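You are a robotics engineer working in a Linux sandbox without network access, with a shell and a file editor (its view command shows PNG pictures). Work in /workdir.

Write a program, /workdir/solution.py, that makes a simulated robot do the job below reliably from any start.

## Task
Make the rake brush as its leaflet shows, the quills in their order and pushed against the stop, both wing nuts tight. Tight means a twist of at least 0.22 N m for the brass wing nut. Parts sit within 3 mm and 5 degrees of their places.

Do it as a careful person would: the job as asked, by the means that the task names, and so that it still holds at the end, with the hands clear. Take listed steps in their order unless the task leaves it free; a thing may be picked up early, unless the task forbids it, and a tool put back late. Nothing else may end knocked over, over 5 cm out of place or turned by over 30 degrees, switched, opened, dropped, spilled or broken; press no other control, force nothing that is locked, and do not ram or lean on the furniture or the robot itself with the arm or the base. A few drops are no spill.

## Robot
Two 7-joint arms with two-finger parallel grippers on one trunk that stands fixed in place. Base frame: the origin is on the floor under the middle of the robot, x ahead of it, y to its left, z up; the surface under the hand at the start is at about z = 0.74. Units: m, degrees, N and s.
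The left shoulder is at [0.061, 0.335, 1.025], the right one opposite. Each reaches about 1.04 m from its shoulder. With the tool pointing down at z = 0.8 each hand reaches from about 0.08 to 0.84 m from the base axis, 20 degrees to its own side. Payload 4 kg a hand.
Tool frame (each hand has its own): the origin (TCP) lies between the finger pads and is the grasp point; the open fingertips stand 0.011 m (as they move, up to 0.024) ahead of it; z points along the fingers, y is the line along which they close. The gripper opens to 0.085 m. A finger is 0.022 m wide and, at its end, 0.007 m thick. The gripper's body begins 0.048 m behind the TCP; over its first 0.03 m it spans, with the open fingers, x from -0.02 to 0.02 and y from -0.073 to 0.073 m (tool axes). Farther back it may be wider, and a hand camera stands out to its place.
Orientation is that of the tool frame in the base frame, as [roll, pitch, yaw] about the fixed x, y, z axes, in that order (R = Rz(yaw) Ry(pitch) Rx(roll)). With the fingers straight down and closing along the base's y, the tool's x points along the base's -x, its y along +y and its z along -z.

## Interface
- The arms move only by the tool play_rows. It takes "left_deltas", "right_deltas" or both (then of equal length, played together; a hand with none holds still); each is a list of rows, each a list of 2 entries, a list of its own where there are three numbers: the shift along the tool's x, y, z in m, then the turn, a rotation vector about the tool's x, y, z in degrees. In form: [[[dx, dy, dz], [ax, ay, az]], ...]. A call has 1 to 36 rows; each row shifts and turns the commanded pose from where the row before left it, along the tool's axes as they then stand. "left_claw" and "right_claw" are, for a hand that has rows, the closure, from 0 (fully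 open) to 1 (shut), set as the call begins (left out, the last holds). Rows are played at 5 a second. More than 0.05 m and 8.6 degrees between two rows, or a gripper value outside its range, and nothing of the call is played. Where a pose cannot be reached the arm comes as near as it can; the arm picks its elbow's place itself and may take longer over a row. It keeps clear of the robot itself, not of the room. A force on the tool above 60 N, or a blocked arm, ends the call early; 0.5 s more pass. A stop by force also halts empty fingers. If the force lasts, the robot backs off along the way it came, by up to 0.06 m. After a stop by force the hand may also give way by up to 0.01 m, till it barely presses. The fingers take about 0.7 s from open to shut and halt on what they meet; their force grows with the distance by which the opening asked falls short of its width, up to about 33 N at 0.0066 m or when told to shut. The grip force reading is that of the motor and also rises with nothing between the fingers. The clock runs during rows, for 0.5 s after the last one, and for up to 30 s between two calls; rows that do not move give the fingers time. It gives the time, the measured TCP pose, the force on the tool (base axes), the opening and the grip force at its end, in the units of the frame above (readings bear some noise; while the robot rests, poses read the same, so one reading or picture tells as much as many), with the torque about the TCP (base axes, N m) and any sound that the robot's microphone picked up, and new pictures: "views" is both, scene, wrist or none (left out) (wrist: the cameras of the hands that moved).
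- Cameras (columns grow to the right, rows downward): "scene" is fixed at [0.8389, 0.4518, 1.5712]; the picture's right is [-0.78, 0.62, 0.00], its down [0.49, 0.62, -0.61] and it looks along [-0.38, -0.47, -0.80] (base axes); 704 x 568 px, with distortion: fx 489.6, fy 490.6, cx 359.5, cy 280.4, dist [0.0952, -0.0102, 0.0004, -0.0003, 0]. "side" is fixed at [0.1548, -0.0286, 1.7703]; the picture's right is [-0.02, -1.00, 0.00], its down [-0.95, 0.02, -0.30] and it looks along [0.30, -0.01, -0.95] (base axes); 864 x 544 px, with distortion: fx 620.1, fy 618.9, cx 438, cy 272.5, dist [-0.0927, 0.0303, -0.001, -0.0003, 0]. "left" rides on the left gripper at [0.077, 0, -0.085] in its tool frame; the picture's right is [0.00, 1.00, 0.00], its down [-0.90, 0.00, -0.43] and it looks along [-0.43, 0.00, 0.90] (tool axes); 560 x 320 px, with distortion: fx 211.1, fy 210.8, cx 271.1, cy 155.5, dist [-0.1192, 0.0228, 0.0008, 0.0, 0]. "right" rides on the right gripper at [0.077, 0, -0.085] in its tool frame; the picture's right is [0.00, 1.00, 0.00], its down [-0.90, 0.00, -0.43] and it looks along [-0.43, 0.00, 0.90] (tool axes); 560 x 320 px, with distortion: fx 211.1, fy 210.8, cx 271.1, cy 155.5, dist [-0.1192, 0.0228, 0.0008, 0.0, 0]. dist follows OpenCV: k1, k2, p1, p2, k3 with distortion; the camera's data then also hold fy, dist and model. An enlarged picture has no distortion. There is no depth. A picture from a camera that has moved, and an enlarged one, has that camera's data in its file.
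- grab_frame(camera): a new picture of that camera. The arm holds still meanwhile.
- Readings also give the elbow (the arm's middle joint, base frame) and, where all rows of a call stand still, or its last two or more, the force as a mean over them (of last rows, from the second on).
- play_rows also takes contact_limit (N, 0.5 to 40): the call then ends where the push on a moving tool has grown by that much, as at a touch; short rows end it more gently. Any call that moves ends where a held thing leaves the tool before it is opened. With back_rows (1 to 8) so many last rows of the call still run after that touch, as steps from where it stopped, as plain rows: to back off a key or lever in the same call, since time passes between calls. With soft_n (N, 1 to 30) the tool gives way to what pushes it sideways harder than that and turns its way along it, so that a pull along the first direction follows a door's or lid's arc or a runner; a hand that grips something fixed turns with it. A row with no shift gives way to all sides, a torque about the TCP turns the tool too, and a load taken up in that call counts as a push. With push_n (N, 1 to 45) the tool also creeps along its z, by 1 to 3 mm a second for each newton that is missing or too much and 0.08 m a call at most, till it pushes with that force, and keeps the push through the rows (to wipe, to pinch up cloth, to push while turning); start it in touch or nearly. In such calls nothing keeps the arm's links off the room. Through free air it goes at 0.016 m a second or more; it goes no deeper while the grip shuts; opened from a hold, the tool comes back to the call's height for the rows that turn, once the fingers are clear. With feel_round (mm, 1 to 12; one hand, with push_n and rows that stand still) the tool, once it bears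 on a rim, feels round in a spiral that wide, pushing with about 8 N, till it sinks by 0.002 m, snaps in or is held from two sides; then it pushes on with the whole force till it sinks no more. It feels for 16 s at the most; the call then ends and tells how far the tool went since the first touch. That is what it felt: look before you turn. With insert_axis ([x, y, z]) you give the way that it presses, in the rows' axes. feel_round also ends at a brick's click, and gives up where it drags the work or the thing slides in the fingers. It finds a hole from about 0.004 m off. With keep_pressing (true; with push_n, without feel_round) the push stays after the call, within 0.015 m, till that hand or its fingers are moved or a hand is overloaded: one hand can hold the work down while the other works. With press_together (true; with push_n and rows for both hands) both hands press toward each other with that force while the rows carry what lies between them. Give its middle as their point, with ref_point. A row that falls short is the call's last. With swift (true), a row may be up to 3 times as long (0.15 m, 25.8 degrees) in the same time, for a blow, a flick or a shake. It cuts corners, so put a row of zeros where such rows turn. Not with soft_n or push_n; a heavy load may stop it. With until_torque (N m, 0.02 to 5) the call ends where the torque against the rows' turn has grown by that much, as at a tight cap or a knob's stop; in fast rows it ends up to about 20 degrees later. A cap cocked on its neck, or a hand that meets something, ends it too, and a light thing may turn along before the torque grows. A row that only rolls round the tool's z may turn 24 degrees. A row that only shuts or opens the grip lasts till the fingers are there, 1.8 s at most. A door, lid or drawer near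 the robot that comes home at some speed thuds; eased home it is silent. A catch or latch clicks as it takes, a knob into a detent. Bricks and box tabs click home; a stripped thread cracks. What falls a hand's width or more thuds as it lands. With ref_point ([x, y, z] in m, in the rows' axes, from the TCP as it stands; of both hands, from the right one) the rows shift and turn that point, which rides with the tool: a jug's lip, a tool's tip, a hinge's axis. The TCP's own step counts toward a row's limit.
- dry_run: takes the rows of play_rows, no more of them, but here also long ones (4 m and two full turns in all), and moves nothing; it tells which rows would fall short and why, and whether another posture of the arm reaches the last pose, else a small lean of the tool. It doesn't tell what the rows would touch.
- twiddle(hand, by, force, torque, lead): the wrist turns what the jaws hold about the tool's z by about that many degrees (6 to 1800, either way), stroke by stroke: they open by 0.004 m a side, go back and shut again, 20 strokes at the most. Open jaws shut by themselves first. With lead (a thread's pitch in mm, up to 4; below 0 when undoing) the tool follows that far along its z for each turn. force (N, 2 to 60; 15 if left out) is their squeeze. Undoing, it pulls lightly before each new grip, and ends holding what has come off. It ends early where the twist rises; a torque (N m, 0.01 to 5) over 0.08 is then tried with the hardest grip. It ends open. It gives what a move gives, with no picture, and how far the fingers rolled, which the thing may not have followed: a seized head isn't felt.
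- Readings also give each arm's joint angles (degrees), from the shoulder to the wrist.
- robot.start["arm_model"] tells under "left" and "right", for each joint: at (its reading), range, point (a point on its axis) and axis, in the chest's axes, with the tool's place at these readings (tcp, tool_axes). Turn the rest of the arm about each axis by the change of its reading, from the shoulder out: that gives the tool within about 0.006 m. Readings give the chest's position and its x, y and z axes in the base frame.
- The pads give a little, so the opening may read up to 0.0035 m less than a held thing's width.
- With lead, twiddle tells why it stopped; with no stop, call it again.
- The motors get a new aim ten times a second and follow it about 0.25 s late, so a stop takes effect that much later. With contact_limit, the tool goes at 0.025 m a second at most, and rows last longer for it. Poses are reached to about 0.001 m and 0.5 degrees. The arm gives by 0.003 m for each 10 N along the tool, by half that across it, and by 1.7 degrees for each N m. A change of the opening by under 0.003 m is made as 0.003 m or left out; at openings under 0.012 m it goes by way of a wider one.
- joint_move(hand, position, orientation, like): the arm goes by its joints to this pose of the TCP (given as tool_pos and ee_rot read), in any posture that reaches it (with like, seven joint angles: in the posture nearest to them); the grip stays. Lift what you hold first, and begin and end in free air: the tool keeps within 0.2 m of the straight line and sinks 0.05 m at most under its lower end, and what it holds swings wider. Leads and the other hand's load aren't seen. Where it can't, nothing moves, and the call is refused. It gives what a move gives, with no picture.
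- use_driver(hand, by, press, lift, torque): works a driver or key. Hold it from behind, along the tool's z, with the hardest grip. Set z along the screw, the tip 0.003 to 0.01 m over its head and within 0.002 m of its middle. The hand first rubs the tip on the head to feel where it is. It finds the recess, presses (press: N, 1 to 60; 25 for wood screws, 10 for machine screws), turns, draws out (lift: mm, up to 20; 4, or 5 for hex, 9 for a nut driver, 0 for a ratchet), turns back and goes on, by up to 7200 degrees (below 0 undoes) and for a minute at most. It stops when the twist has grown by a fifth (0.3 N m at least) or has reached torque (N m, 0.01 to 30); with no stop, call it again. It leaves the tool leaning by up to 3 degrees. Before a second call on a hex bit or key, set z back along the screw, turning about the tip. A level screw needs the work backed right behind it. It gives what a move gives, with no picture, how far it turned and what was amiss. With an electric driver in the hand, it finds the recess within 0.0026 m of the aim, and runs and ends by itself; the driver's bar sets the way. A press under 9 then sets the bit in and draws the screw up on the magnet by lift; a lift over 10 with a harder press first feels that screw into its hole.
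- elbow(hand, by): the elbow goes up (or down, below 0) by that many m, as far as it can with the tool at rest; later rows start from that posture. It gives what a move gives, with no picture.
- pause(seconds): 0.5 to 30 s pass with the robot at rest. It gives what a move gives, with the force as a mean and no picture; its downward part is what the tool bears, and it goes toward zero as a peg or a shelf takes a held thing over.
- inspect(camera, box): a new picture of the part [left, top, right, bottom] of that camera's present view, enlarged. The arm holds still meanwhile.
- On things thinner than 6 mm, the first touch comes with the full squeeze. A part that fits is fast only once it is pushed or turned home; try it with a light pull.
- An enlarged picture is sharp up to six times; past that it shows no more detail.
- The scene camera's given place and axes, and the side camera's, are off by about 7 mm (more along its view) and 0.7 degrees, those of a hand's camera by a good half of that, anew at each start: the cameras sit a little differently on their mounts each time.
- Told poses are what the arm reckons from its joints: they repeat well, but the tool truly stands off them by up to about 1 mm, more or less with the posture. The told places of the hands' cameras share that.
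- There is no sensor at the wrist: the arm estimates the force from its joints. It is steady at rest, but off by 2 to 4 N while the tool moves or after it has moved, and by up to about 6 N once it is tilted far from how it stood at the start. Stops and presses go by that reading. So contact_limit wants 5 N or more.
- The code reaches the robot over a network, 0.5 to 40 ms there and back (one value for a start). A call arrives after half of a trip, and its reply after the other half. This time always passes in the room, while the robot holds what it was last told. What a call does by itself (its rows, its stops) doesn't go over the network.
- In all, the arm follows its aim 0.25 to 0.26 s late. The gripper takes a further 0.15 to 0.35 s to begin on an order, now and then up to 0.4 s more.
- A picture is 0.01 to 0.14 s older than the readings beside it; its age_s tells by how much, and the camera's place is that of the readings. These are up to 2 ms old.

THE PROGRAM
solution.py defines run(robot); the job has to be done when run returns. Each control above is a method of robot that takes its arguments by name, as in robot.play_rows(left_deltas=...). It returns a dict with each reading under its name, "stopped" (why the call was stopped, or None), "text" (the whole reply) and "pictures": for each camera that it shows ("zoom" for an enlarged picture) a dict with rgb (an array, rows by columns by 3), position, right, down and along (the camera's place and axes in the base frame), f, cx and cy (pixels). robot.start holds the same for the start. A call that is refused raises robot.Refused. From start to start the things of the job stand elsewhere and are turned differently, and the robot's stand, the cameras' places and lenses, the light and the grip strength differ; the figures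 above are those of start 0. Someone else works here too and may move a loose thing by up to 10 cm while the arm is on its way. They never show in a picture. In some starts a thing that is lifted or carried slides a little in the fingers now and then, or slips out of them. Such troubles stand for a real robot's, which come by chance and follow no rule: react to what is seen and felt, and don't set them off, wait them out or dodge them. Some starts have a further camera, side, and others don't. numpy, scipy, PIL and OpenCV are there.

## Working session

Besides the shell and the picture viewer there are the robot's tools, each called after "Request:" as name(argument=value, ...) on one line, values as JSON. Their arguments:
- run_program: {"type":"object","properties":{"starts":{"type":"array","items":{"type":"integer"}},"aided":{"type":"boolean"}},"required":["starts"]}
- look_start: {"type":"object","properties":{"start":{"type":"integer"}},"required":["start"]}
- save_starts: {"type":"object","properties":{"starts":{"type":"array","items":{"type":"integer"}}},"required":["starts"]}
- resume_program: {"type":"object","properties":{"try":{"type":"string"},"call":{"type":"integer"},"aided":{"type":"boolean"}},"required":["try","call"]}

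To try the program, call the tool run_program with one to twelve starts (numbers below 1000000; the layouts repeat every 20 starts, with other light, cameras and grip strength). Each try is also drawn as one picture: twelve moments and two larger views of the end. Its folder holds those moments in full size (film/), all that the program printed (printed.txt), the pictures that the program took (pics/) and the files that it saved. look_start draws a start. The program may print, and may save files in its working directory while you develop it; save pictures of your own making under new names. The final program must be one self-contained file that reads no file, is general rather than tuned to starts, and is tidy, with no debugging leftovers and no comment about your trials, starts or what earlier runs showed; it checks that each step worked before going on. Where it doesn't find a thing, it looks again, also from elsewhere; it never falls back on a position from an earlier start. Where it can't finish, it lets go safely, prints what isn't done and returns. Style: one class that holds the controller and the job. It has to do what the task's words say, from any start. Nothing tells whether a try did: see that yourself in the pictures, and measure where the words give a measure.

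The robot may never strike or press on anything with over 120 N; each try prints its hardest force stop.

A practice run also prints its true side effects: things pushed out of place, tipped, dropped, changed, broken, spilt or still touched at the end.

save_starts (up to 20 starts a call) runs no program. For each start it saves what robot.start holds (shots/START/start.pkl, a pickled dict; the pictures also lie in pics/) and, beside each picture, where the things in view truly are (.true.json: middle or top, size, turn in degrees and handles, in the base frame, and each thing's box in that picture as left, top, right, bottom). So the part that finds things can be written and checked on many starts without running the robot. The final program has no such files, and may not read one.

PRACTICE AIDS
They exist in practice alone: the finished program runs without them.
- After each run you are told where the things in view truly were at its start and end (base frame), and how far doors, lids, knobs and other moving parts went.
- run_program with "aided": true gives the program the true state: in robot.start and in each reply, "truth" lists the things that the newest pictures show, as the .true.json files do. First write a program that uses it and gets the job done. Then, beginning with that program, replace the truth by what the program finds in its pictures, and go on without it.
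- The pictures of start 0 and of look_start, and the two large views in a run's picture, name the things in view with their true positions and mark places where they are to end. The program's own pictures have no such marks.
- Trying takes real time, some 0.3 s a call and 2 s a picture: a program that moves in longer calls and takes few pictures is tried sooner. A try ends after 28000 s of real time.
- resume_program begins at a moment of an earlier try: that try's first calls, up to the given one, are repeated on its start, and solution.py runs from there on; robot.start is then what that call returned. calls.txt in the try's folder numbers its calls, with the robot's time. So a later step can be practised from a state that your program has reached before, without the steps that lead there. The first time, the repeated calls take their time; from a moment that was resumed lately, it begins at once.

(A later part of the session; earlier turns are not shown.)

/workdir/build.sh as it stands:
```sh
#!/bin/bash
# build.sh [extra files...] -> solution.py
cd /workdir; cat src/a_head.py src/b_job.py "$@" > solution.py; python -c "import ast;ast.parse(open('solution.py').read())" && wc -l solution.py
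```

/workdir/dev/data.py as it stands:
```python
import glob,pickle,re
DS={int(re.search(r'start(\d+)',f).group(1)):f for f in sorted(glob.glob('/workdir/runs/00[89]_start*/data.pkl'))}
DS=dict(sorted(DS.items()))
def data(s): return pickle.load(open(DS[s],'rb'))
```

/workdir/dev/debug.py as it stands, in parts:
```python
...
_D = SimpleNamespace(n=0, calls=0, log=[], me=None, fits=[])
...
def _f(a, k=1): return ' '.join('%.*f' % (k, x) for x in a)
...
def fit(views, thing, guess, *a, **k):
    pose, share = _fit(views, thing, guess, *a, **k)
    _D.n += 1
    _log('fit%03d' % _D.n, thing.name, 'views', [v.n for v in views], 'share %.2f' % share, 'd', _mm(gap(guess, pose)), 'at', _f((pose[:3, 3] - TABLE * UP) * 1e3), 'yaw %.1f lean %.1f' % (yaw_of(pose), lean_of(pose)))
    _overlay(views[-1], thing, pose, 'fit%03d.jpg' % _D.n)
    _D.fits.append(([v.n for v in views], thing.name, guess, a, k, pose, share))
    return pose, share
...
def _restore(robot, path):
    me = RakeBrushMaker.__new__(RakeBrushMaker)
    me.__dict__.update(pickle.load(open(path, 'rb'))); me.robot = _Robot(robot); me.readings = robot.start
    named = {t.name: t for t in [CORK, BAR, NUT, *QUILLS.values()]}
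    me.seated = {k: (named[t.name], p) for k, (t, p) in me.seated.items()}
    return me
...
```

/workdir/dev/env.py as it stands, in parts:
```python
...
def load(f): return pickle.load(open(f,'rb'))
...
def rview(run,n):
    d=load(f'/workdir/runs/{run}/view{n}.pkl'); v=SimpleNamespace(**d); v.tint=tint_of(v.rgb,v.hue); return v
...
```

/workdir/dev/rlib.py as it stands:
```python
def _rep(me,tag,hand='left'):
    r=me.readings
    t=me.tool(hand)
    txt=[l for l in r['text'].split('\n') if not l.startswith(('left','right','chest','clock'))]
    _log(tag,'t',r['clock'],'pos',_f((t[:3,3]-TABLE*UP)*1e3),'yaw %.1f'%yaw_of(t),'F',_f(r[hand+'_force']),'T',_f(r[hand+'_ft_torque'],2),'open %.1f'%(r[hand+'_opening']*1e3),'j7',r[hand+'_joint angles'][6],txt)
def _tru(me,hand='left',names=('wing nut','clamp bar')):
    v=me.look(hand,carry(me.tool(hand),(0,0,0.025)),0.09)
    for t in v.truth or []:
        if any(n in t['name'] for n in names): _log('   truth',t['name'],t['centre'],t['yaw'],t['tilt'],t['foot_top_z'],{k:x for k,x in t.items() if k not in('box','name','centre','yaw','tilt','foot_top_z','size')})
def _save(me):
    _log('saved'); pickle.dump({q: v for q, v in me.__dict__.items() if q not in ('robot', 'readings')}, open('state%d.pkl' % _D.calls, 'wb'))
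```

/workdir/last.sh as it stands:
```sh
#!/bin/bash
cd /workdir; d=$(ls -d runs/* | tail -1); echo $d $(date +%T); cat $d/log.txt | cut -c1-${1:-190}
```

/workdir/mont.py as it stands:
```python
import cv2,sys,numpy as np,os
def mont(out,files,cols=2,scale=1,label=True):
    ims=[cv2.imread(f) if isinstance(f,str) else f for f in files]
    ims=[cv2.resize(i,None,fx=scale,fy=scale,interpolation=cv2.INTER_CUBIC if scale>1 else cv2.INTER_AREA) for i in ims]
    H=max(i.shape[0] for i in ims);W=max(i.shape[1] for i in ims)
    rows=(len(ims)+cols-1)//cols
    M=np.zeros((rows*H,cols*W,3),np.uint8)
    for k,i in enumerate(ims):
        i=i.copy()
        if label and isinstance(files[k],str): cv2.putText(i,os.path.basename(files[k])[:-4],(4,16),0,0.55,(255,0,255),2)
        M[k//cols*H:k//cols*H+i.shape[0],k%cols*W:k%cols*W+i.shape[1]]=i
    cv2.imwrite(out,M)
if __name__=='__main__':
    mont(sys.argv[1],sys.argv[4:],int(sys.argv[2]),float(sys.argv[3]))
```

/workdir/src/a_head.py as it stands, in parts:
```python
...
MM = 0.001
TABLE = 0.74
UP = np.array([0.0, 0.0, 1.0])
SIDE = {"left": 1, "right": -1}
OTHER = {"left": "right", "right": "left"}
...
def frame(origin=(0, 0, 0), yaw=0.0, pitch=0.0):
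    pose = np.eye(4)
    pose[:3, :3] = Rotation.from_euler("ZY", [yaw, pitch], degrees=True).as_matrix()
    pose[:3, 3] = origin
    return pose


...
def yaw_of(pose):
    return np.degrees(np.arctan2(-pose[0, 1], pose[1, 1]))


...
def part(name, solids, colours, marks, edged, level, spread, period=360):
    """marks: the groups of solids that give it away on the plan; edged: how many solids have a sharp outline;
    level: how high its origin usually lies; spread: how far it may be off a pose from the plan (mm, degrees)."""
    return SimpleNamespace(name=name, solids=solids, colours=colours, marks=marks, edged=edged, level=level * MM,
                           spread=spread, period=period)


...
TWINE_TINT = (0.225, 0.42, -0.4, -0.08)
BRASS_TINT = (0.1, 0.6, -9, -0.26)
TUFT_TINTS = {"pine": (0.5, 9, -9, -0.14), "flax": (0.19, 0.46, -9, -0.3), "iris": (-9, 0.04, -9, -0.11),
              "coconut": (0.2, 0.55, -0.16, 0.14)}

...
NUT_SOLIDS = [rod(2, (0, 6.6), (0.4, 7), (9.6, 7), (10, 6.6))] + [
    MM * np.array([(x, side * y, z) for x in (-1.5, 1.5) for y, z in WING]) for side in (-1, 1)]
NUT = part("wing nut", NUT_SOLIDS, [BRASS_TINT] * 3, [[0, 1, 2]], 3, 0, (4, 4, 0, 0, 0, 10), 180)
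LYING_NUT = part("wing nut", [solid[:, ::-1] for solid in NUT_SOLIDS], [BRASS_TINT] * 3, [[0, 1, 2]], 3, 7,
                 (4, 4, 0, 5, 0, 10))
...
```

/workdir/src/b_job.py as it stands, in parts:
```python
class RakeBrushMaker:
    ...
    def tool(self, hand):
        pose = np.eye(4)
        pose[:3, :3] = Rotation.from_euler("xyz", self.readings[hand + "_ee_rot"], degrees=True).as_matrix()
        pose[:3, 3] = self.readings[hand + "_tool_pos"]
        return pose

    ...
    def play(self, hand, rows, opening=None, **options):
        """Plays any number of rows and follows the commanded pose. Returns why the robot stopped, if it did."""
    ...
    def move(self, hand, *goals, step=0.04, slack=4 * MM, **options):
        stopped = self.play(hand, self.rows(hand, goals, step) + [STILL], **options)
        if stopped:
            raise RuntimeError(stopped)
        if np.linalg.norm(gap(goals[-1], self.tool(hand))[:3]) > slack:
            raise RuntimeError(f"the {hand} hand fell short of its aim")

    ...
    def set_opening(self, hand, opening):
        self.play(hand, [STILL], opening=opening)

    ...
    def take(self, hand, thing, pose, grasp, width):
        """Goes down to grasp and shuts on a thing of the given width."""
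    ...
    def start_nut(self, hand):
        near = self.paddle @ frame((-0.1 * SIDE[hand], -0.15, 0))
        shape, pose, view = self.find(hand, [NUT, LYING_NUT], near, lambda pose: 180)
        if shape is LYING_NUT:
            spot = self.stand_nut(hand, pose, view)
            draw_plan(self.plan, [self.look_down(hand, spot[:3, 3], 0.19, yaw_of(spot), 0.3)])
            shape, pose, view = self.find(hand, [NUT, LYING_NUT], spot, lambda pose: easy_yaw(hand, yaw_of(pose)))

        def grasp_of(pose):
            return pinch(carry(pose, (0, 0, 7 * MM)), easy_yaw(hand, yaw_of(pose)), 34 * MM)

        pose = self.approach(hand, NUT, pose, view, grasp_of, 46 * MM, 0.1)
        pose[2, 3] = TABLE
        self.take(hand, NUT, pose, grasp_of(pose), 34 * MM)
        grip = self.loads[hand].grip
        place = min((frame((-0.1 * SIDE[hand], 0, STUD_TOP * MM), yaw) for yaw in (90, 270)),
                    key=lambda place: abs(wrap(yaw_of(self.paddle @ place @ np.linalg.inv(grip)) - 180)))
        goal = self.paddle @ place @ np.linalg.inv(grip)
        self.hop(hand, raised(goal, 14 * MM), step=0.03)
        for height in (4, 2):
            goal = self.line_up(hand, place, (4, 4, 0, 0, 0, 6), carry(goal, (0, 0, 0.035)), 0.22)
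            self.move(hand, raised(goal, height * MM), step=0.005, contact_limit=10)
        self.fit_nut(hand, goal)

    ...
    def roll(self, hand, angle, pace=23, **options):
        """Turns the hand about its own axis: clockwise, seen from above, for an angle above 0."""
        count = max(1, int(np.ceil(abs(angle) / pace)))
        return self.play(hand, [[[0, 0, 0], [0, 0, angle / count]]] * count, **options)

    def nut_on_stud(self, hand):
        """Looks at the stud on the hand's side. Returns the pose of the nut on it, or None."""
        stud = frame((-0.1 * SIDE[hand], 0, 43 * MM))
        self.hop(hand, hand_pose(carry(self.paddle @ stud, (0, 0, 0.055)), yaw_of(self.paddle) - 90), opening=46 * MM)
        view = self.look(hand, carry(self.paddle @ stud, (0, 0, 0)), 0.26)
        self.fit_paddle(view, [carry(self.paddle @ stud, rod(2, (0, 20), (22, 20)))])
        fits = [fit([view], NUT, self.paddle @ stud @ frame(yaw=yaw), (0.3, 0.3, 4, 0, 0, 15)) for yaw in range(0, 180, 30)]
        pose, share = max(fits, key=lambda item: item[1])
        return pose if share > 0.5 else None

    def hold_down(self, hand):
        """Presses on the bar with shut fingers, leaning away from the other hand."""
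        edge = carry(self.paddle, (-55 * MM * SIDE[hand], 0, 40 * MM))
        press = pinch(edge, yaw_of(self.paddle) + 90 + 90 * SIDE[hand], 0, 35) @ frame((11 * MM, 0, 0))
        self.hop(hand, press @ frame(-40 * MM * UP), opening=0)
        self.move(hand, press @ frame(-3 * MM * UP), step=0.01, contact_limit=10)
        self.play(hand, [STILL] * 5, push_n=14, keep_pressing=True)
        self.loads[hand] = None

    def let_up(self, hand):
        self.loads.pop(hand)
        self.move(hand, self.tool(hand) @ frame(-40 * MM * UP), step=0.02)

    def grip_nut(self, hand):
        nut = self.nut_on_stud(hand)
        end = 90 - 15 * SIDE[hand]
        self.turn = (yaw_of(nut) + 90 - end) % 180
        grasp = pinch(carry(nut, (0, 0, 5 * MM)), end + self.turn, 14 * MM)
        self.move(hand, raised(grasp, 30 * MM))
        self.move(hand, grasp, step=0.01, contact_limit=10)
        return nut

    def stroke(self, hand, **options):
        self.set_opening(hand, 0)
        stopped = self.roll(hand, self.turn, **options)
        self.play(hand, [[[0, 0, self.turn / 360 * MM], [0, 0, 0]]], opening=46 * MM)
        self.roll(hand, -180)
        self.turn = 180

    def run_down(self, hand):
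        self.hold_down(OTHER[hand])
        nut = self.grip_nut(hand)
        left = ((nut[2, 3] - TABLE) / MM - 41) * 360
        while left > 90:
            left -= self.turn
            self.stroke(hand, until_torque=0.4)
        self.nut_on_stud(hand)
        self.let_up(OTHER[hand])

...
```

View /workdir/v/m.png

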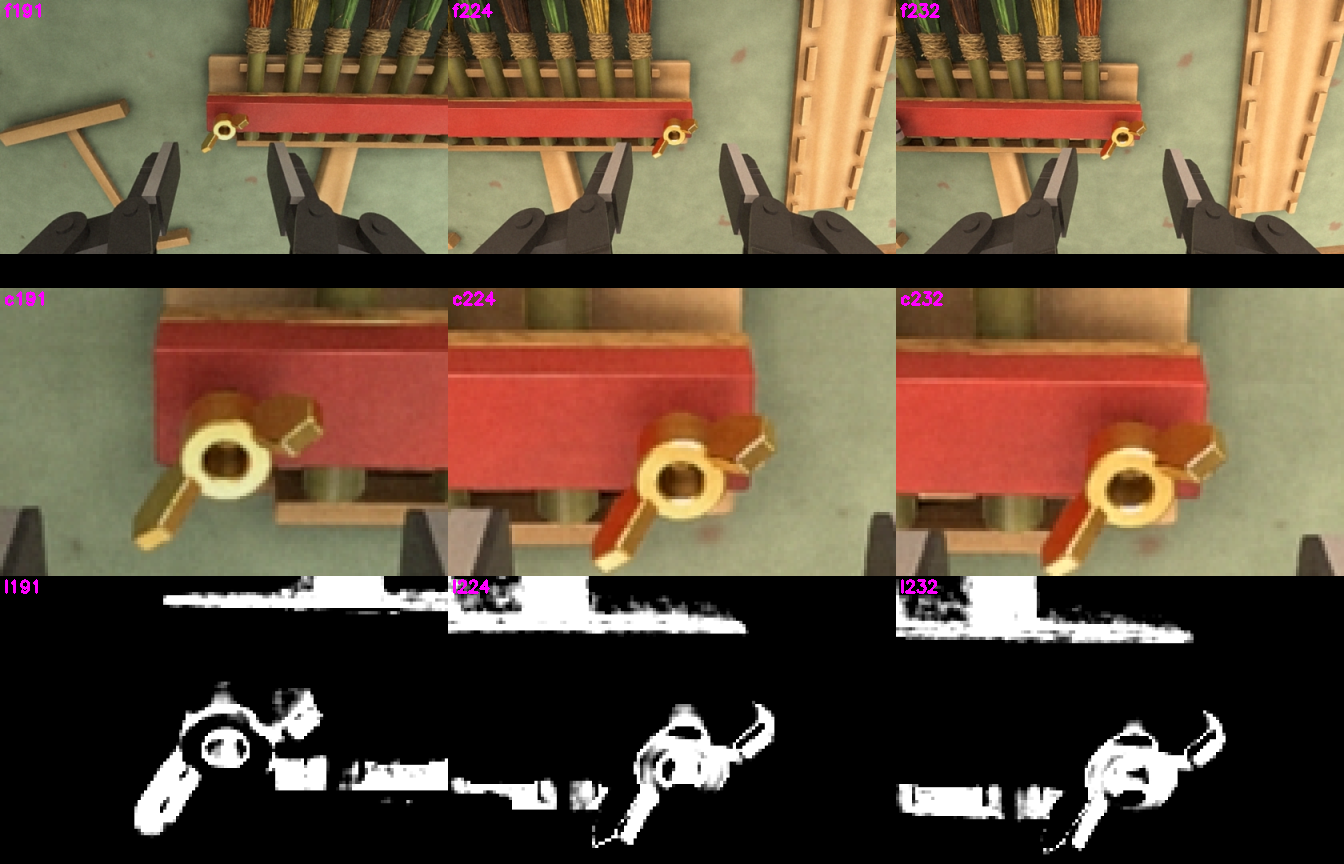

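```bash
cd /workdir && python - <<'E'
exec(open('/workdir/dev/env.py').read())
F=load('runs/019_start0/fits.pkl')
for tint in [BRASS_TINT,(0.1,9,-9,-0.26),(-0.1,9,-9,-0.26),(-0.1,9,-9,-0.2),(-0.1,9,-9,-0.33)]:
    N=part("wing nut", NUT_SOLIDS, [tint] * 3, [[0, 1, 2]], 3, 0, (4, 4, 0, 0, 0, 10), 180)
    out=[]
    for ns,name,guess,a,k,pose,share in F:
        if name=='wing nut' and ns[0] in (191,215,217,224,232):
            p,s=fit([rview('019_start0',ns[0])],N,guess,*a,**k); out.append('%d:%.2f z%.1f y%.0f'%(ns[0],s,(p[2,3]-TABLE)*1e3,yaw_of(p)%180))
    print(tint,' | '.join(out))
E
```

```text
(0.1, 0.6, -9, -0.26) 191:0.57 z45.0 y30 | 191:0.16 z40.4 y138 | 191:0.22 z40.3 y148 | 191:0.22 z40.7 y151 | 191:0.59 z45.3 y29 | 191:0.59 z45.2 y30 | 215:0.65 z61.9 y169 | 217:0.70 z51.8 y169 | 224:0.39 z46.0 y34 | 224:0.20 z45.1 y115 | 224:0.17 z45.9 y167 | 224:0.21 z45.4 y170 | 224:0.43 z45.4 y31 | 224:0.43 z45.4 y32 | 232:0.35 z47.1 y44 | 232:0.17 z46.7 y113 | 232:0.20 z46.9 y167 | 232:0.13 z46.0 y171 | 232:0.46 z45.6 y31 | 232:0.41 z45.8 y32
(0.1, 9, -9, -0.26) 191:0.80 z45.1 y30 | 191:0.18 z40.9 y138 | 191:0.24 z40.6 y150 | 191:0.19 z41.0 y156 | 191:0.80 z45.2 y29 | 191:0.80 z45.2 y30 | 215:0.78 z61.9 y168 | 217:0.78 z51.8 y169 | 224:0.40 z44.6 y46 | 224:0.18 z43.1 y117 | 224:0.18 z42.2 y2 | 224:0.77 z44.6 y30 | 224:0.74 z44.9 y31 | 224:0.74 z45.0 y31 | 232:0.45 z45.2 y46 | 232:0.27 z44.8 y106 | 232:0.17 z45.0 y141 | 232:0.79 z45.0 y30 | 232:0.77 z45.3 y31 | 232:0.78 z45.3 y31
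(-0.1, 9, -9, -0.26) 191:0.80 z45.1 y30 | 191:0.18 z40.9 y138 | 191:0.24 z40.6 y150 | 191:0.19 z41.0 y156 | 191:0.80 z45.2 y29 | 191:0.80 z45.2 y30 | 215:0.78 z61.9 y168 | 217:0.78 z51.8 y169 | 224:0.40 z44.6 y46 | 224:0.18 z43.1 y117 | 224:0.18 z42.2 y2 | 224:0.74 z44.5 y29 | 224:0.74 z44.9 y31 | 224:0.74 z45.0 y31 | 232:0.45 z45.2 y46 | 232:0.27 z44.8 y106 | 232:0.17 z45.0 y141 | 232:0.79 z45.0 y30 | 232:0.77 z45.3 y31 | 232:0.78 z45.3 y31
(-0.1, 9, -9, -0.2) 191:0.78 z45.1 y30 | 191:0.22 z41.0 y141 | 191:0.20 z40.6 y150 | 191:0.15 z42.2 y160 | 191:0.82 z45.2 y29 | 191:0.78 z45.1 y30 | 215:0.78 z61.9 y168 | 217:0.78 z51.8 y169 | 224:0.40 z44.8 y48 | 224:0.18 z44.3 y121 | 224:0.15 z44.4 y140 | 224:0.76 z44.8 y30 | 224:0.78 z44.9 y31 | 224:0.78 z44.9 y31 | 232:0.36 z45.2 y81 | 232:0.29 z45.3 y105 | 232:0.27 z45.3 y134 | 232:0.38 z45.3 y17 | 232:0.85 z45.3 y31 | 232:0.87 z45.3 y31
(-0.1, 9, -9, -0.33) 191:0.80 z45.1 y30 | 191:0.13 z40.8 y138 | 191:0.20 z40.7 y149 | 191:0.73 z45.1 y29 | 191:0.80 z45.2 y29 | 191:0.80 z45.1 y30 | 215:0.79 z61.9 y169 | 217:0.78 z51.8 y169 | 224:0.41 z40.6 y40 | 224:0.19 z42.8 y99 | 224:0.33 z39.2 y10 | 224:0.66 z44.1 y28 | 224:0.70 z45.0 y31 | 224:0.70 z45.0 y31 | 232:0.71 z45.2 y32 | 232:0.12 z41.6 y115 | 232:0.22 z44.9 y165 | 232:0.77 z45.1 y30 | 232:0.72 z45.1 y31 | 232:0.74 z45.2 y31
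```

```bash
cd /workdir && python - <<'E'
s=open('src/a_head.py').read()
s=s.replace('''BRASS_TINT = (0.1, 0.6, -9, -0.26)
''','''BRASS_TINT = (0.1, 0.6, -9, -0.26)
BRASS_OVER_RED_TINT = (0.1, 9, -9, -0.26)
''')
s=s.replace('''LYING_NUT = part(''','''NUT_OVER_BAR = part("wing nut", NUT_SOLIDS, [BRASS_OVER_RED_TINT] * 3, [], 3, 0, (0.3, 0.3, 4, 0, 0, 15))
LYING_NUT = part(''')
open('src/a_head.py','w').write(s)
s=open('src/b_job.py').read()
s=s.replace("fit([view], NUT, self.paddle @ stud @ frame(yaw=yaw), (0.3, 0.3, 4, 0, 0, 15))","fit([view], NUT_OVER_BAR, self.paddle @ stud @ frame(yaw=yaw))")
s=s.replace("self.take(hand, NUT, pose,","self.take(hand, NUT_OVER_BAR, pose,")
s=s.replace("push_n=14, keep_pressing=True)","push_n=14, insert_axis=(-UP @ press[:3, :3]).tolist(), keep_pressing=True)")
open('src/b_job.py','w').write(s)
s=open('dev/rlib.py').read()
s=s.replace("'j7',r[hand+'_joint angles'][6],txt)","'j7',r[hand+'_joint angles'][6],'oF',_f(r[OTHER[hand]+'_force']),[x[:40] for x in txt])")
open('dev/rlib.py','w').write(s)
E
cat > dev/r1.py <<'E'
def _main(robot):
    me=_restore(robot,'/workdir/runs/019_start0/state225.pkl'); _D.calls=225
    me.run_down('right'); _tru(me,'right'); _save(me)
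    me.run_down('left'); _tru(me); _save(me)
E
./build.sh dev/debug.py dev/rlib.py dev/r1.py
```

```text
988 solution.py
```

Request:
resume_program(try="019_start0", call=225, aided=true)

```text
start 0: the program ran to its end; ended at 512 s after 52 calls; force stops 0; side effects: none; picture: runs/020_start0/film.png
truly, at the start (base frame, m): rake brush paddle middle [0.496, -0.022, 0.764], turned -100.0 degrees; pine needle quill middle [0.471, -0.282, 0.752], turned -2.0 degrees; flax quill middle [0.622, -0.287, 0.752], turned -2.0 degrees; iris leaf quill middle [0.395, -0.28, 0.752], turned -2.0 degrees; coconut fibre quill middle [0.584, -0.286, 0.752], turned -2.0 degrees; iris leaf quill middle [0.508, -0.284, 0.752], turned -2.0 degrees; flax quill middle [0.434, -0.281, 0.752], turned 178.0 degrees; pine needle quill middle [0.548, -0.285, 0.752], turned 178.0 degrees; cork strip middle [0.481, 0.167, 0.755], turned 5.0 degrees; red clamp bar middle [0.612, 0.309, 0.746], turned -177.0 degrees; brass wing nut middle [0.345, 0.052, 0.747], turned 160.0 degrees; brass wing nut middle [0.34, -0.024, 0.747], turned 81.0 degrees; quill rest middle [0.51, -0.257, 0.745], turned -92.0 degrees; bar rest middle [0.479, 0.194, 0.746], turned -85.0 degrees; purple paint pan middle [0.557, -0.498, 0.748], turned -90.0 degrees; black paint pan middle [0.619, -0.498, 0.748], turned -90.0 degrees
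truly, at the end (base frame, m): rake brush paddle middle [0.48, -0.02, 0.764], turned -100.0 degrees; pine needle quill middle [0.562, -0.113, 0.756], turned -100.0 degrees; flax quill middle [0.566, -0.087, 0.756], turned -100.0 degrees; iris leaf quill middle [0.571, -0.062, 0.756], turned -99.0 degrees; coconut fibre quill middle [0.575, -0.036, 0.756], turned -100.0 degrees; iris leaf quill middle [0.58, -0.011, 0.756], turned -100.0 degrees; flax quill middle [0.584, 0.014, 0.756], turned -100.0 degrees; pine needle quill middle [0.589, 0.04, 0.756], turned -100.0 degrees; cork strip middle [0.544, -0.031, 0.765], turned -100.0 degrees; red clamp bar middle [0.544, -0.03, 0.774], turned 80.0 degrees; brass wing nut middle [0.561, 0.067, 0.794], turned -61.0 degrees; brass wing nut middle [0.526, -0.13, 0.79], turned -154.0 degrees; quill rest middle [0.519, -0.257, 0.745], turned -92.0 degrees; bar rest middle [0.479, 0.194, 0.746], turned -85.0 degrees; rake brush leaflet middle [0.795, -0.012, 0.873], turned -81.0 degrees; purple paint pan middle [0.557, -0.498, 0.748], turned -90.0 degrees
Traceback (most recent call last):
  File "solution.py", line 967, in run
    _main(robot)
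    ~~~~~^^^^^^^
  File "solution.py", line 987, in _main
    me.run_down('right'); _tru(me,'right'); _save(me)
    ~~~~~~~~~~~^^^^^^^^^
  File "solution.py", line 874, in run_down
    self.let_up(OTHER[hand])
    ~~~~~~~~~~~^^^^^^^^^^^^^
  File "solution.py", line 848, in let_up
    self.move(hand, self.tool(hand) @ frame(-40 * MM * UP), step=0.02)
    ~~~~~~~~~^^^^^^^^^^^^^^^^^^^^^^^^^^^^^^^^^^^^^^^^^^^^^^^^^^^^^^^^^
  File "solution.py", line 944, in w
    r = g(self, *a, **k)
  File "solution.py", line 512, in move
    raise RuntimeError(f"the {hand} hand fell short of its aim")
RuntimeError: the left hand fell short of its aim
```

```bash
cd /workdir && ./last.sh 170 | grep -v 'share 0.[0-4]'
```

```text
runs/020_start0 06:52:53
[229] move left miss 0.0 0.3 0.5 -0.1 -0.2 0.0 F 0.0 0.5 0.2 j -5 56 -34 85 -11 41 94
[230] hold t 412.8 pos 553.7 30.0 65.4 yaw 79.6 F -3.2 4.2 14.5 T -0.33 0.27 -0.14 open 0.0 j7 94.4 oF -1.1 -0.3 -0.7 []
[231] move right miss -2.6 0.4 0.7 -0.1 -0.3 -0.1 F -1.7 -0.7 0.7 j 30 39 11 91 -9 50 -26
[232] fit001 paddle views [232] share 1.00 d -0.2 -0.2 0.0 0.0 0.0 0.0 at 542.3 -29.6 0.0 yaw -100.1 lean 0.0
[232] fit005 wing nut views [232] share 0.74 d -0.0 -0.1 1.6 0.0 0.0 37.5 at 524.6 -128.1 44.6 yaw 27.4 lean 0.0
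[232] fit006 wing nut views [232] share 0.89 d -0.1 -0.1 2.3 0.0 0.0 10.8 at 524.6 -128.1 45.3 yaw 30.6 lean 0.0
[232] fit007 wing nut views [232] share 0.89 d -0.1 -0.0 2.4 0.0 0.0 -18.9 at 524.6 -128.1 45.4 yaw 30.9 lean 0.0
[234] move right miss -0.3 0.2 0.4 -0.1 -0.2 -0.1 F 0.1 -0.5 1.2 j 38 43 24 92 -22 49 -65
[235] opening right 0.0 -> 14.1
[236] roll 16 t 423.4 pos 524.5 -128.2 74.6 yaw 105.0 F -1.8 -2.1 0.1 T 0.14 -0.05 0.04 open 14.1 j7 -72.5 oF -2.0 2.6 14.4 []
[238] roll -180 t 427.7 pos 524.8 -128.1 74.8 yaw -75.0 F -1.5 -0.2 -0.4 T 0.12 -0.02 -0.10 open 45.6 j7 40.7 oF -1.8 2.3 14.4 []
[239] opening right 0.0 -> 14.1
[240] STOP play_rows stopped in row 5 (right hand): the torque grew by the amount asked; the commanded pose is now the measured one
[240] roll 180 t 431.2 pos 526.2 -128.8 74.4 yaw -160.2 F -0.7 0.3 -0.1 T -0.17 0.20 -0.05 open 14.1 j7 -1.5 oF -1.8 2.4 14.5 ['stopped in row 5 (right hand): the torqu']
[242] roll -180 t 435.7 pos 526.1 -128.8 74.3 yaw 19.8 F -1.5 -0.2 0.3 T 0.12 -0.10 -0.03 open 45.6 j7 131.7 oF -1.7 2.3 14.3 []
[243] opening right 0.0 -> 14.1
[244] roll 180 t 439.4 pos 526.6 -130.5 74.1 yaw -160.6 F -3.1 -3.5 -0.3 T 0.02 0.06 -0.08 open 14.1 j7 37.5 oF -0.7 2.1 13.3 []
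[246] roll -180 t 443.5 pos 526.3 -129.0 73.6 yaw 19.8 F -0.9 -0.3 0.4 T 0.06 0.02 0.01 open 45.6 j7 131.5 oF -0.9 2.3 13.3 []
[247] opening right 0.0 -> 14.1
[248] roll 180 t 447.4 pos 526.9 -129.2 73.9 yaw -160.5 F -0.2 -3.1 0.2 T 0.24 -0.03 0.06 open 14.1 j7 37.9 oF -1.4 2.3 13.5 []
[250] roll -180 t 451.4 pos 526.5 -128.6 72.8 yaw 20.0 F -0.8 -0.7 0.3 T 0.14 -0.08 0.14 open 45.6 j7 131.6 oF -1.3 2.2 13.6 []
[251] opening right 0.0 -> 14.1
[252] roll 180 t 455.4 pos 526.2 -130.0 72.7 yaw -160.5 F -3.6 -4.1 -0.4 T 0.07 0.28 0.02 open 14.1 j7 38.0 oF -0.9 2.2 14.0 []
[254] roll -180 t 460.3 pos 527.0 -129.0 72.9 yaw 20.0 F -1.1 -0.1 0.7 T 0.28 0.00 0.21 open 45.6 j7 131.6 oF -0.9 2.3 13.4 []
[255] opening right 0.0 -> 14.1
[256] roll 180 t 464.5 pos 526.6 -129.2 72.9 yaw -160.6 F -0.8 -2.7 -0.6 T 0.25 0.07 0.00 open 14.1 j7 37.8 oF -1.1 2.6 13.7 []
[258] roll -180 t 468.6 pos 526.7 -129.2 72.6 yaw 19.8 F -0.9 0.9 -0.5 T 0.01 0.12 0.04 open 45.6 j7 131.5 oF -1.1 2.5 13.3 []
[259] opening right 0.0 -> 14.1
[260] roll 180 t 472.5 pos 526.0 -129.3 72.1 yaw -160.5 F -2.3 -4.4 -0.5 T 0.41 0.24 0.18 open 14.1 j7 37.8 oF -1.1 2.6 13.8 []
[262] roll -180 t 477.3 pos 526.6 -129.0 71.5 yaw 19.8 F -1.0 0.0 0.7 T -0.23 -0.09 0.23 open 45.6 j7 131.5 oF -1.0 2.6 13.7 []
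[263] opening right 0.0 -> 14.1
[264] roll 180 t 481.5 pos 526.1 -129.2 71.4 yaw -160.6 F -4.1 -2.6 1.2 T 0.14 0.00 0.17 open 14.1 j7 37.7 oF -0.9 2.6 13.9 []
[266] roll -180 t 485.4 pos 526.5 -129.0 70.7 yaw 19.9 F -0.3 0.2 0.2 T -0.02 0.15 0.17 open 45.6 j7 131.3 oF -0.8 2.6 13.8 []
[267] opening right 0.0 -> 14.1
[268] roll 180 t 490.1 pos 526.1 -129.3 71.1 yaw -160.4 F -1.4 -1.5 0.7 T 0.11 0.35 0.09 open 14.1 j7 37.9 oF -0.9 2.5 13.7 []
[270] roll -180 t 494.0 pos 526.1 -129.2 70.9 yaw 19.8 F -1.2 -1.3 -0.5 T 0.22 -0.12 0.07 open 45.6 j7 131.4 oF -0.8 2.4 13.4 []
[271] opening right 0.0 -> 14.1
[272] roll 180 t 499.5 pos 525.9 -129.3 70.5 yaw -160.4 F -2.5 -3.5 1.1 T 0.05 0.20 0.13 open 14.1 j7 38.3 oF -0.7 2.6 13.7 []
[274] roll -180 t 504.5 pos 527.3 -129.3 70.2 yaw 19.9 F -0.9 -0.2 1.1 T 0.12 0.12 -0.03 open 45.6 j7 132.0 oF -0.8 2.5 13.6 []
[276] fit008 paddle views [276] share 1.00 d 0.3 1.5 0.0 0.0 0.0 0.0 at 543.7 -30.2 0.0 yaw -100.1 lean 0.0
[276] fit010 wing nut views [276] share 1.00 d -0.0 0.0 -2.0 0.0 0.0 5.7 at 526.2 -128.6 41.0 yaw -64.4 lean 0.0
[276] fit011 wing nut views [276] share 1.00 d -0.0 0.0 -2.0 0.0 0.0 -23.9 at 526.2 -128.6 41.0 yaw -64.0 lean 0.0
```

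```bash
cd /workdir && python - <<'E'
s=open('src/b_job.py').read()
s=s.replace("self.move(hand, self.tool(hand) @ frame(-40 * MM * UP), step=0.02)","self.move(hand, self.tool(hand) @ frame(-40 * MM * UP), step=0.02, slack=0.02)")
s=s.replace("self.stroke(hand, until_torque=0.4)","self.stroke(hand)")
s=s.replace('''        self.nut_on_stud(hand)
        self.let_up(OTHER[hand])
''','')
open('src/b_job.py','w').write(s)
E
tail -3 runs/020_start0/calls.txt
cat > dev/r1.py <<'E'
def _main(robot):
    me=_restore(robot,'/workdir/runs/019_start0/state225.pkl'); _D.calls=277
    me.aim={h:me.tool(h) for h in SIDE}; me.at_home=set(); me.paddle=frame((0.5437,-0.0302,TABLE),-100.1)
    me.run_down('left'); _tru(me); _save(me)
    h='left'
    for k in range(5):
        me.set_opening(h,0)
        for i in range(12):
            me.roll(h,15,5)
        _tru(me)
        me.play(h, [[[0, 0, 0.3 * MM], [0, 0, 0]]], opening=46 * MM); me.roll(h,-180)
E
./build.sh dev/debug.py dev/rlib.py dev/r1.py
```

```text
275 511.0 s play_rows
276 511.0 s inspect
277 512.2 s play_rows
993 solution.py
```

Request:
resume_program(try="020_start0", call=277, aided=true)

```text
start 0: the program ran to its end; ended at 714 s after 130 calls; force stops 0; side effects: rake bar is still touched; picture: runs/021_start0/film.png
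truly, at the start (base frame, m): rake brush paddle middle [0.496, -0.022, 0.764], turned -100.0 degrees; pine needle quill middle [0.471, -0.282, 0.752], turned -2.0 degrees; flax quill middle [0.622, -0.287, 0.752], turned -2.0 degrees; iris leaf quill middle [0.395, -0.28, 0.752], turned -2.0 degrees; coconut fibre quill middle [0.584, -0.286, 0.752], turned -2.0 degrees; iris leaf quill middle [0.508, -0.284, 0.752], turned -2.0 degrees; flax quill middle [0.434, -0.281, 0.752], turned 178.0 degrees; pine needle quill middle [0.548, -0.285, 0.752], turned 178.0 degrees; cork strip middle [0.481, 0.167, 0.755], turned 5.0 degrees; red clamp bar middle [0.612, 0.309, 0.746], turned -177.0 degrees; brass wing nut middle [0.345, 0.052, 0.747], turned 160.0 degrees; brass wing nut middle [0.34, -0.024, 0.747], turned 81.0 degrees; quill rest middle [0.51, -0.257, 0.745], turned -92.0 degrees; bar rest middle [0.479, 0.194, 0.746], turned -85.0 degrees; purple paint pan middle [0.557, -0.498, 0.748], turned -90.0 degrees; black paint pan middle [0.619, -0.498, 0.748], turned -90.0 degrees
truly, at the end (base frame, m): rake brush paddle middle [0.481, -0.019, 0.764], turned -100.0 degrees; pine needle quill middle [0.563, -0.112, 0.756], turned -101.0 degrees; flax quill middle [0.567, -0.086, 0.756], turned -100.0 degrees; iris leaf quill middle [0.572, -0.061, 0.756], turned -99.0 degrees; coconut fibre quill middle [0.577, -0.036, 0.756], turned -100.0 degrees; iris leaf quill middle [0.581, -0.01, 0.756], turned -100.0 degrees; flax quill middle [0.585, 0.015, 0.756], turned -100.0 degrees; pine needle quill middle [0.59, 0.04, 0.755], turned -100.0 degrees; cork strip middle [0.545, -0.03, 0.765], turned -100.0 degrees; red clamp bar middle [0.545, -0.029, 0.774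], turned 80.0 degrees; brass wing nut middle [0.562, 0.068, 0.787], turned -73.0 degrees; brass wing nut middle [0.527, -0.129, 0.79], turned -154.0 degrees; bar rest middle [0.479, 0.194, 0.746], turned -85.0 degrees; quill rest middle [0.519, -0.257, 0.745], turned -92.0 degrees; rake brush leaflet middle [0.795, -0.012, 0.873], turned -81.0 degrees; purple paint pan middle [0.557, -0.498, 0.748], turned -90.0 degrees
```

```bash
cd /workdir && ./last.sh 200 | grep -v 'share 0.[0-4]' | grep -v 'roll -180' | sed 's/ t [0-9.]* pos [0-9.]* [0-9.]*//'
```

```text
runs/021_start0 07:19:05
[281] move right miss -0.1 -0.5 -0.1 -0.3 0.0 0.0 F -0.2 -0.1 1.1 j -27 62 -61 106 44 25 33
[282] hold-91.3 65.1 yaw -100.1 F -2.5 -2.4 14.4 T -0.25 0.19 0.39 open 0.0 j7 33.6 oF 1.1 0.8 -1.6 []
[283] move left miss 0.3 -1.2 2.2 0.2 -0.3 -0.1 F 0.2 1.7 0.2 j 22 47 -10 76 9 58 -24
[284] fit001 paddle views [284] share 0.97 d 0.4 -1.8 0.0 0.0 0.0 0.4 at 541.8 -30.3 0.0 yaw -99.7 lean 0.0
[284] fit002 wing nut views [284] share 0.95 d 0.0 -0.0 2.4 0.0 0.0 -50.0 at 558.7 68.2 45.4 yaw -149.7 lean 0.0
[284] fit006 wing nut views [284] share 0.95 d -0.1 -0.0 2.4 0.0 0.0 9.4 at 558.7 68.2 45.4 yaw 29.7 lean 0.0
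[284] fit007 wing nut views [284] share 0.95 d -0.0 0.0 2.4 0.0 0.0 -20.3 at 558.7 68.2 45.4 yaw 30.0 lean 0.0
[286] move left miss -0.2 0.6 0.5 -0.2 0.1 0.1 F -0.8 0.3 0.4 j 15 50 -23 78 21 56 17
[287] opening left 0.0 -> 14.1
[288] roll 45 74.5 yaw 75.3 F 0.1 3.3 0.0 T -0.29 -0.35 0.00 open 14.1 j7 43.2 oF -1.6 -1.5 13.0 []
[291] opening left 0.0 -> 14.1
[292] roll 180 73.9 yaw 74.9 F -1.4 2.7 0.6 T -0.08 -0.27 0.08 open 14.1 j7 43.7 oF -1.6 -2.4 14.8 []
[295] opening left 0.0 -> 14.1
[296] roll 180 73.5 yaw 74.9 F -0.8 5.2 -1.1 T -0.39 -0.08 0.04 open 14.1 j7 43.7 oF -0.3 -2.6 14.4 []
[299] opening left 0.0 -> 14.1
[300] roll 180 72.5 yaw 75.0 F -0.8 3.2 -1.1 T -0.06 -0.07 0.07 open 14.1 j7 43.2 oF -0.1 -2.8 13.6 []
[303] opening left 0.0 -> 14.1
[304] roll 180 72.7 yaw 75.1 F -2.6 4.3 -0.4 T -0.05 -0.03 0.07 open 14.1 j7 43.3 oF -0.1 -2.4 13.6 []
[307] opening left 0.0 -> 14.1
[308] roll 180 71.7 yaw 75.0 F -2.2 4.8 -0.8 T -0.31 -0.15 0.10 open 14.1 j7 43.5 oF 0.0 -2.0 13.3 []
[311] opening left 0.0 -> 14.1
[312] roll 180 71.5 yaw 74.7 F -4.9 4.4 0.7 T -0.07 -0.58 -0.05 open 14.1 j7 43.6 oF -0.4 -2.6 14.2 []
[315] opening left 0.0 -> 14.1
[316] roll 180 70.7 yaw 75.0 F -1.5 2.9 0.2 T 0.05 0.04 -0.02 open 13.7 j7 43.0 oF -0.1 -2.2 14.1 []
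[319] opening left 0.0 -> 13.7
[320] roll 180 70.6 yaw 75.1 F -1.7 5.8 -0.8 T -0.15 -0.23 -0.04 open 13.7 j7 43.0 oF -0.2 -2.1 13.7 []
[323] opening left 0.0 -> 13.7
[324] roll 180 69.9 yaw 74.9 F -0.9 4.1 -1.1 T -0.25 0.01 -0.01 open 13.7 j7 42.8 oF -0.6 -2.2 13.1 []
[327]    truth red clamp bar [0.545, -0.029, 0.774] 81.0 0 [0.767, 0.78] {}
[327]    truth brass wing nut [0.561, 0.069, 0.79] 89.0 0 [0.781, 0.799] {}
[327]    truth brass wing nut [0.528, -0.129, 0.79] -153.0 0 [0.781, 0.799] {}
[327] saved
[328] opening left 0.0 -> 13.7
[329] roll 15 69.7 yaw -119.9 F 2.0 -0.2 -0.1 T -0.16 0.23 -0.02 open 13.7 j7 -48.0 oF -0.7 -0.4 14.4 []
[330] roll 15 69.7 yaw -135.0 F -0.8 0.0 -0.2 T -0.18 -0.16 0.15 open 13.7 j7 -33.7 oF -0.7 -0.5 14.3 []
[331] roll 15 69.7 yaw -149.9 F -1.1 3.0 0.0 T -0.35 0.16 0.07 open 13.7 j7 -19.6 oF -0.8 -0.5 14.2 []
[332] roll 15 69.7 yaw -165.0 F -2.3 1.4 -1.2 T -0.26 -0.18 0.03 open 13.7 j7 -6.0 oF -0.6 -0.7 14.2 []
[333] roll 15 69.6 yaw -179.7 F -1.6 3.1 0.7 T -0.22 0.06 0.04 open 13.7 j7 7.7 oF -0.7 -0.6 14.2 []
[334] roll 15 69.6 yaw 165.3 F -0.9 3.3 0.9 T -0.23 0.12 0.07 open 13.7 j7 21.0 oF -0.7 -0.7 14.2 []
[335] roll 15 69.5 yaw 150.4 F -2.2 3.5 0.7 T 0.13 0.00 0.00 open 13.7 j7 34.5 oF -0.7 -0.8 14.2 []
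[336] roll 15 69.4 yaw 135.2 F -1.0 3.6 -0.4 T 0.09 -0.10 0.10 open 13.7 j7 48.2 oF -0.7 -1.0 14.5 []
[337] roll 15 69.1 yaw 120.5 F -0.8 4.3 0.2 T -0.09 -0.10 0.09 open 13.7 j7 61.0 oF -0.8 -0.9 14.4 []
[338] roll 15 69.1 yaw 105.3 F 0.3 3.8 -0.4 T 0.03 -0.09 0.12 open 13.7 j7 74.2 oF -0.8 -0.9 14.2 []
[339] roll 15 69.4 yaw 90.3 F 0.4 4.2 0.0 T -0.16 -0.33 0.05 open 13.7 j7 87.7 oF -0.8 -1.1 14.4 []
[340] roll 15 69.3 yaw 75.4 F 1.8 1.6 -0.6 T 0.19 0.06 0.04 open 13.7 j7 101.3 oF -0.8 -1.3 14.6 []
[341]    truth red clamp bar [0.544, -0.029, 0.774] 81.0 0 [0.767, 0.78] {}
[341]    truth brass wing nut [0.56, 0.069, 0.789] -90.0 0 [0.78, 0.798] {}
[341]    truth brass wing nut [0.528, -0.129, 0.79] -153.0 0 [0.781, 0.799] {}
[344] opening left 0.0 -> 13.7
[345] roll 15 69.6 yaw -119.8 F -1.2 0.5 1.3 T -0.17 -0.20 -0.06 open 13.7 j7 -47.8 oF -0.9 -0.3 13.9 []
[346] roll 15 69.7 yaw -134.8 F 0.6 1.3 2.3 T -0.27 0.26 0.16 open 13.7 j7 -33.2 oF -0.9 -0.3 13.8 []
[347] roll 15 69.7 yaw -150.0 F -1.4 2.6 3.8 T -0.35 -0.02 0.03 open 13.7 j7 -19.2 oF -0.8 -0.4 13.9 []
[348] roll 15 69.6 yaw -164.8 F -1.9 2.8 0.4 T -0.29 0.06 0.01 open 13.7 j7 -5.3 oF -0.9 -0.2 13.9 []
[349] roll 15 69.6 yaw 180.0 F -2.3 2.0 -0.2 T -0.16 0.12 -0.01 open 13.7 j7 8.8 oF -0.8 -0.4 13.9 []
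[350] roll 15 69.3 yaw 165.2 F -2.3 3.0 0.5 T -0.16 -0.04 -0.15 open 13.7 j7 22.0 oF -0.8 -0.6 13.7 []
[351] roll 15 69.3 yaw 150.3 F 0.1 4.3 0.6 T -0.49 0.19 0.07 open 13.7 j7 35.6 oF -0.9 -0.4 13.9 []
[352] roll 15 69.5 yaw 135.4 F 1.3 3.1 0.2 T -0.18 0.13 0.05 open 13.7 j7 48.8 oF -1.1 -0.8 14.3 []
[353] roll 15 69.5 yaw 120.2 F 0.1 3.2 -0.6 T 0.09 -0.08 0.00 open 13.7 j7 62.6 oF -0.9 -0.4 13.9 []
[354] roll 15 69.3 yaw 105.5 F -1.5 3.7 1.2 T -0.09 -0.22 0.04 open 13.7 j7 75.8 oF -1.1 -0.6 14.0 []
[355] roll 15 69.3 yaw 90.4 F -0.5 4.6 1.3 T -0.20 -0.14 0.12 open 13.7 j7 88.4 oF -1.0 -0.7 13.9 []
[356] roll 15 69.4 yaw 75.4 F 2.3 4.0 0.2 T -0.15 0.10 0.25 open 13.7 j7 102.0 oF -1.3 -0.8 14.2 []
[357]    truth red clamp bar [0.544, -0.029, 0.774] 81.0 0 [0.767, 0.78] {}
[357]    truth brass wing nut [0.56, 0.069, 0.789] 91.0 0 [0.78, 0.798] {}
[357]    truth brass wing nut [0.528, -0.129, 0.79] -153.0 0 [0.781, 0.799] {}
[360] opening left 0.0 -> 13.7
[361] roll 15 69.4 yaw -119.9 F 0.0 1.1 -1.4 T -0.24 -0.08 0.08 open 13.7 j7 -47.0 oF -1.1 -0.6 14.0 []
[362] roll 15 69.3 yaw -134.9 F 1.7 0.4 -1.2 T -0.08 0.19 0.17 open 13.7 j7 -32.6 oF -1.1 -0.5 14.0 []
[363] roll 15 69.2 yaw -149.8 F -2.9 1.5 1.6 T -0.09 -0.11 0.17 open 13.7 j7 -18.5 oF -1.0 -0.5 14.1 []
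[364] roll 15 69.2 yaw -164.7 F -1.9 2.1 1.0 T -0.11 0.16 0.09 open 13.7 j7 -4.8 oF -1.2 -0.7 14.0 []
[365] roll 15 69.3 yaw -179.7 F -0.6 2.5 -0.2 T -0.10 0.11 0.04 open 13.7 j7 9.2 oF -1.0 -0.6 14.1 []
[366] roll 15 69.2 yaw 165.2 F -1.0 3.7 0.5 T -0.17 0.10 0.23 open 13.7 j7 22.7 oF -1.0 -0.6 14.1 []
[367] roll 15 69.0 yaw 150.0 F -3.4 2.2 -0.4 T 0.15 -0.20 0.13 open 13.7 j7 36.8 oF -1.1 -0.8 13.9 []
[368] roll 15 68.9 yaw 135.3 F -0.1 4.6 -0.2 T -0.18 0.11 0.27 open 13.7 j7 50.0 oF -0.8 -0.6 13.9 []
[369] roll 15 68.9 yaw 120.3 F -0.3 4.9 -0.7 T -0.18 0.15 0.03 open 13.7 j7 63.6 oF -1.1 -0.7 14.1 []
[370] roll 15 68.9 yaw 105.2 F -0.6 5.2 -0.8 T -0.12 -0.05 0.05 open 13.7 j7 76.7 oF -1.1 -1.1 14.0 []
[371] roll 15 68.9 yaw 90.1 F 0.2 0.7 1.0 T 0.24 -0.30 0.08 open 13.7 j7 90.6 oF -1.0 -0.7 14.0 []
[372] roll 15 68.9 yaw 75.2 F 2.5 2.8 0.4 T -0.07 -0.08 0.04 open 13.7 j7 103.2 oF -1.1 -1.1 14.3 []
[373]    truth red clamp bar [0.544, -0.03, 0.774] 81.0 0 [0.767, 0.78] {}
[373]    truth brass wing nut [0.56, 0.068, 0.788] -88.0 0 [0.779, 0.797] {}
[373]    truth brass wing nut [0.528, -0.129, 0.79] -153.0 0 [0.781, 0.799] {}
[376] opening left 0.0 -> 13.7
[377] roll 15 69.1 yaw -119.6 F -1.0 0.0 2.5 T -0.30 0.09 0.07 open 13.7 j7 -47.1 oF -1.6 -1.3 14.2 []
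[378] roll 15 69.2 yaw -134.6 F 2.8 1.2 2.8 T -0.38 0.45 0.18 open 13.7 j7 -32.5 oF -1.5 -1.3 14.1 []
[379] roll 15 69.1 yaw -149.7 F -1.1 1.1 0.9 T 0.00 0.16 0.23 open 13.7 j7 -18.5 oF -1.5 -1.4 14.2 []
[380] roll 15 68.9 yaw -164.6 F -1.6 0.6 -0.1 T -0.10 -0.07 0.19 open 13.7 j7 -4.4 oF -1.5 -1.3 14.1 []
[381] roll 15 68.8 yaw -179.6 F -1.2 2.1 -0.2 T -0.04 0.16 0.16 open 13.7 j7 9.7 oF -1.6 -1.3 14.0 []
[382] roll 15 69.0 yaw 165.3 F -0.3 3.1 0.5 T -0.34 0.44 0.07 open 13.7 j7 23.2 oF -1.4 -1.3 14.1 []
[383] roll 15 69.0 yaw 150.1 F -0.5 2.3 0.7 T 0.00 0.20 -0.01 open 13.7 j7 37.0 oF -1.6 -1.3 14.2 []
[384] roll 15 68.7 yaw 135.4 F -1.3 3.1 0.2 T -0.09 0.01 -0.01 open 13.7 j7 50.7 oF -1.6 -1.5 14.2 []
[385] roll 15 68.7 yaw 120.4 F -1.6 3.7 -1.4 T -0.20 -0.14 -0.01 open 13.7 j7 63.8 oF -1.5 -1.5 14.4 []
[386] roll 15 68.8 yaw 105.3 F 1.5 5.6 -0.6 T -0.14 0.10 -0.13 open 13.7 j7 77.8 oF -1.6 -1.6 14.3 []
[387] roll 15 68.7 yaw 90.5 F 1.8 2.2 0.3 T 0.16 -0.14 -0.10 open 13.7 j7 90.3 oF -1.6 -1.6 14.4 []
[388] roll 15 68.7 yaw 75.1 F 2.6 3.2 -0.3 T 0.07 -0.10 0.05 open 13.7 j7 104.2 oF -1.7 -1.7 14.6 []
[389]    truth red clamp bar [0.544, -0.029, 0.773] 81.0 0 [0.767, 0.78] {}
[389]    truth brass wing nut [0.56, 0.069, 0.788] 93.0 0 [0.779, 0.797] {}
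[389]    truth brass wing nut [0.528, -0.129, 0.79] -153.0 0 [0.781, 0.799] {}
[392] opening left 0.0 -> 13.7
[393] roll 15 68.9 yaw -120.0 F 0.3 1.0 1.7 T -0.31 0.08 0.12 open 13.7 j7 -46.3 oF -0.9 -1.0 14.3 []
[394] roll 15 68.8 yaw -134.9 F -0.1 1.4 2.1 T -0.33 -0.06 0.17 open 13.7 j7 -32.3 oF -0.9 -1.0 14.5 []
[395] roll 15 68.8 yaw -149.7 F -1.0 2.3 3.9 T -0.36 0.20 0.18 open 13.7 j7 -18.1 oF -0.7 -1.0 14.3 []
[396] roll 15 68.8 yaw -164.7 F -0.9 0.5 0.9 T 0.09 0.15 0.32 open 13.7 j7 -3.9 oF -0.9 -1.1 14.6 []
[397] roll 15 68.7 yaw -179.8 F -0.6 2.6 1.6 T 0.01 0.21 0.11 open 13.7 j7 10.0 oF -1.3 -1.3 15.1 []
[398] roll 15 68.5 yaw 165.4 F 0.6 3.7 2.1 T -0.21 0.41 0.09 open 13.7 j7 23.7 oF -0.9 -1.1 14.6 []
[399] roll 15 68.4 yaw 150.3 F -3.0 3.2 1.6 T -0.24 0.06 0.01 open 13.7 j7 37.7 oF -1.1 -1.1 14.8 []
[400] roll 15 68.4 yaw 135.7 F -0.7 1.5 -0.4 T 0.12 0.03 0.08 open 13.7 j7 50.7 oF -1.0 -1.1 14.8 []
[401] roll 15 68.5 yaw 120.5 F -2.3 3.4 -1.8 T -0.01 -0.21 0.26 open 13.7 j7 64.6 oF -1.0 -1.3 14.9 []
[402] roll 15 68.5 yaw 105.5 F -1.6 3.7 0.3 T -0.09 0.03 0.19 open 13.7 j7 78.1 oF -1.1 -1.3 15.1 []
[403] roll 15 68.5 yaw 90.6 F 0.2 3.9 -0.2 T 0.17 0.03 -0.04 open 13.7 j7 91.1 oF -1.0 -1.6 14.5 []
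[404] roll 15 68.3 yaw 77.4 F 3.8 1.6 -0.9 T -0.07 0.08 1.20 open 15.5 j7 103.1 oF -1.8 -1.6 14.3 []
[405]    truth red clamp bar [0.544, -0.029, 0.774] 80.0 1 [0.766, 0.781] {}
[405]    truth brass wing nut [0.562, 0.068, 0.787] -73.0 0 [0.778, 0.796] {}
[405]    truth brass wing nut [0.527, -0.129, 0.79] -154.0 0 [0.781, 0.799] {}
```

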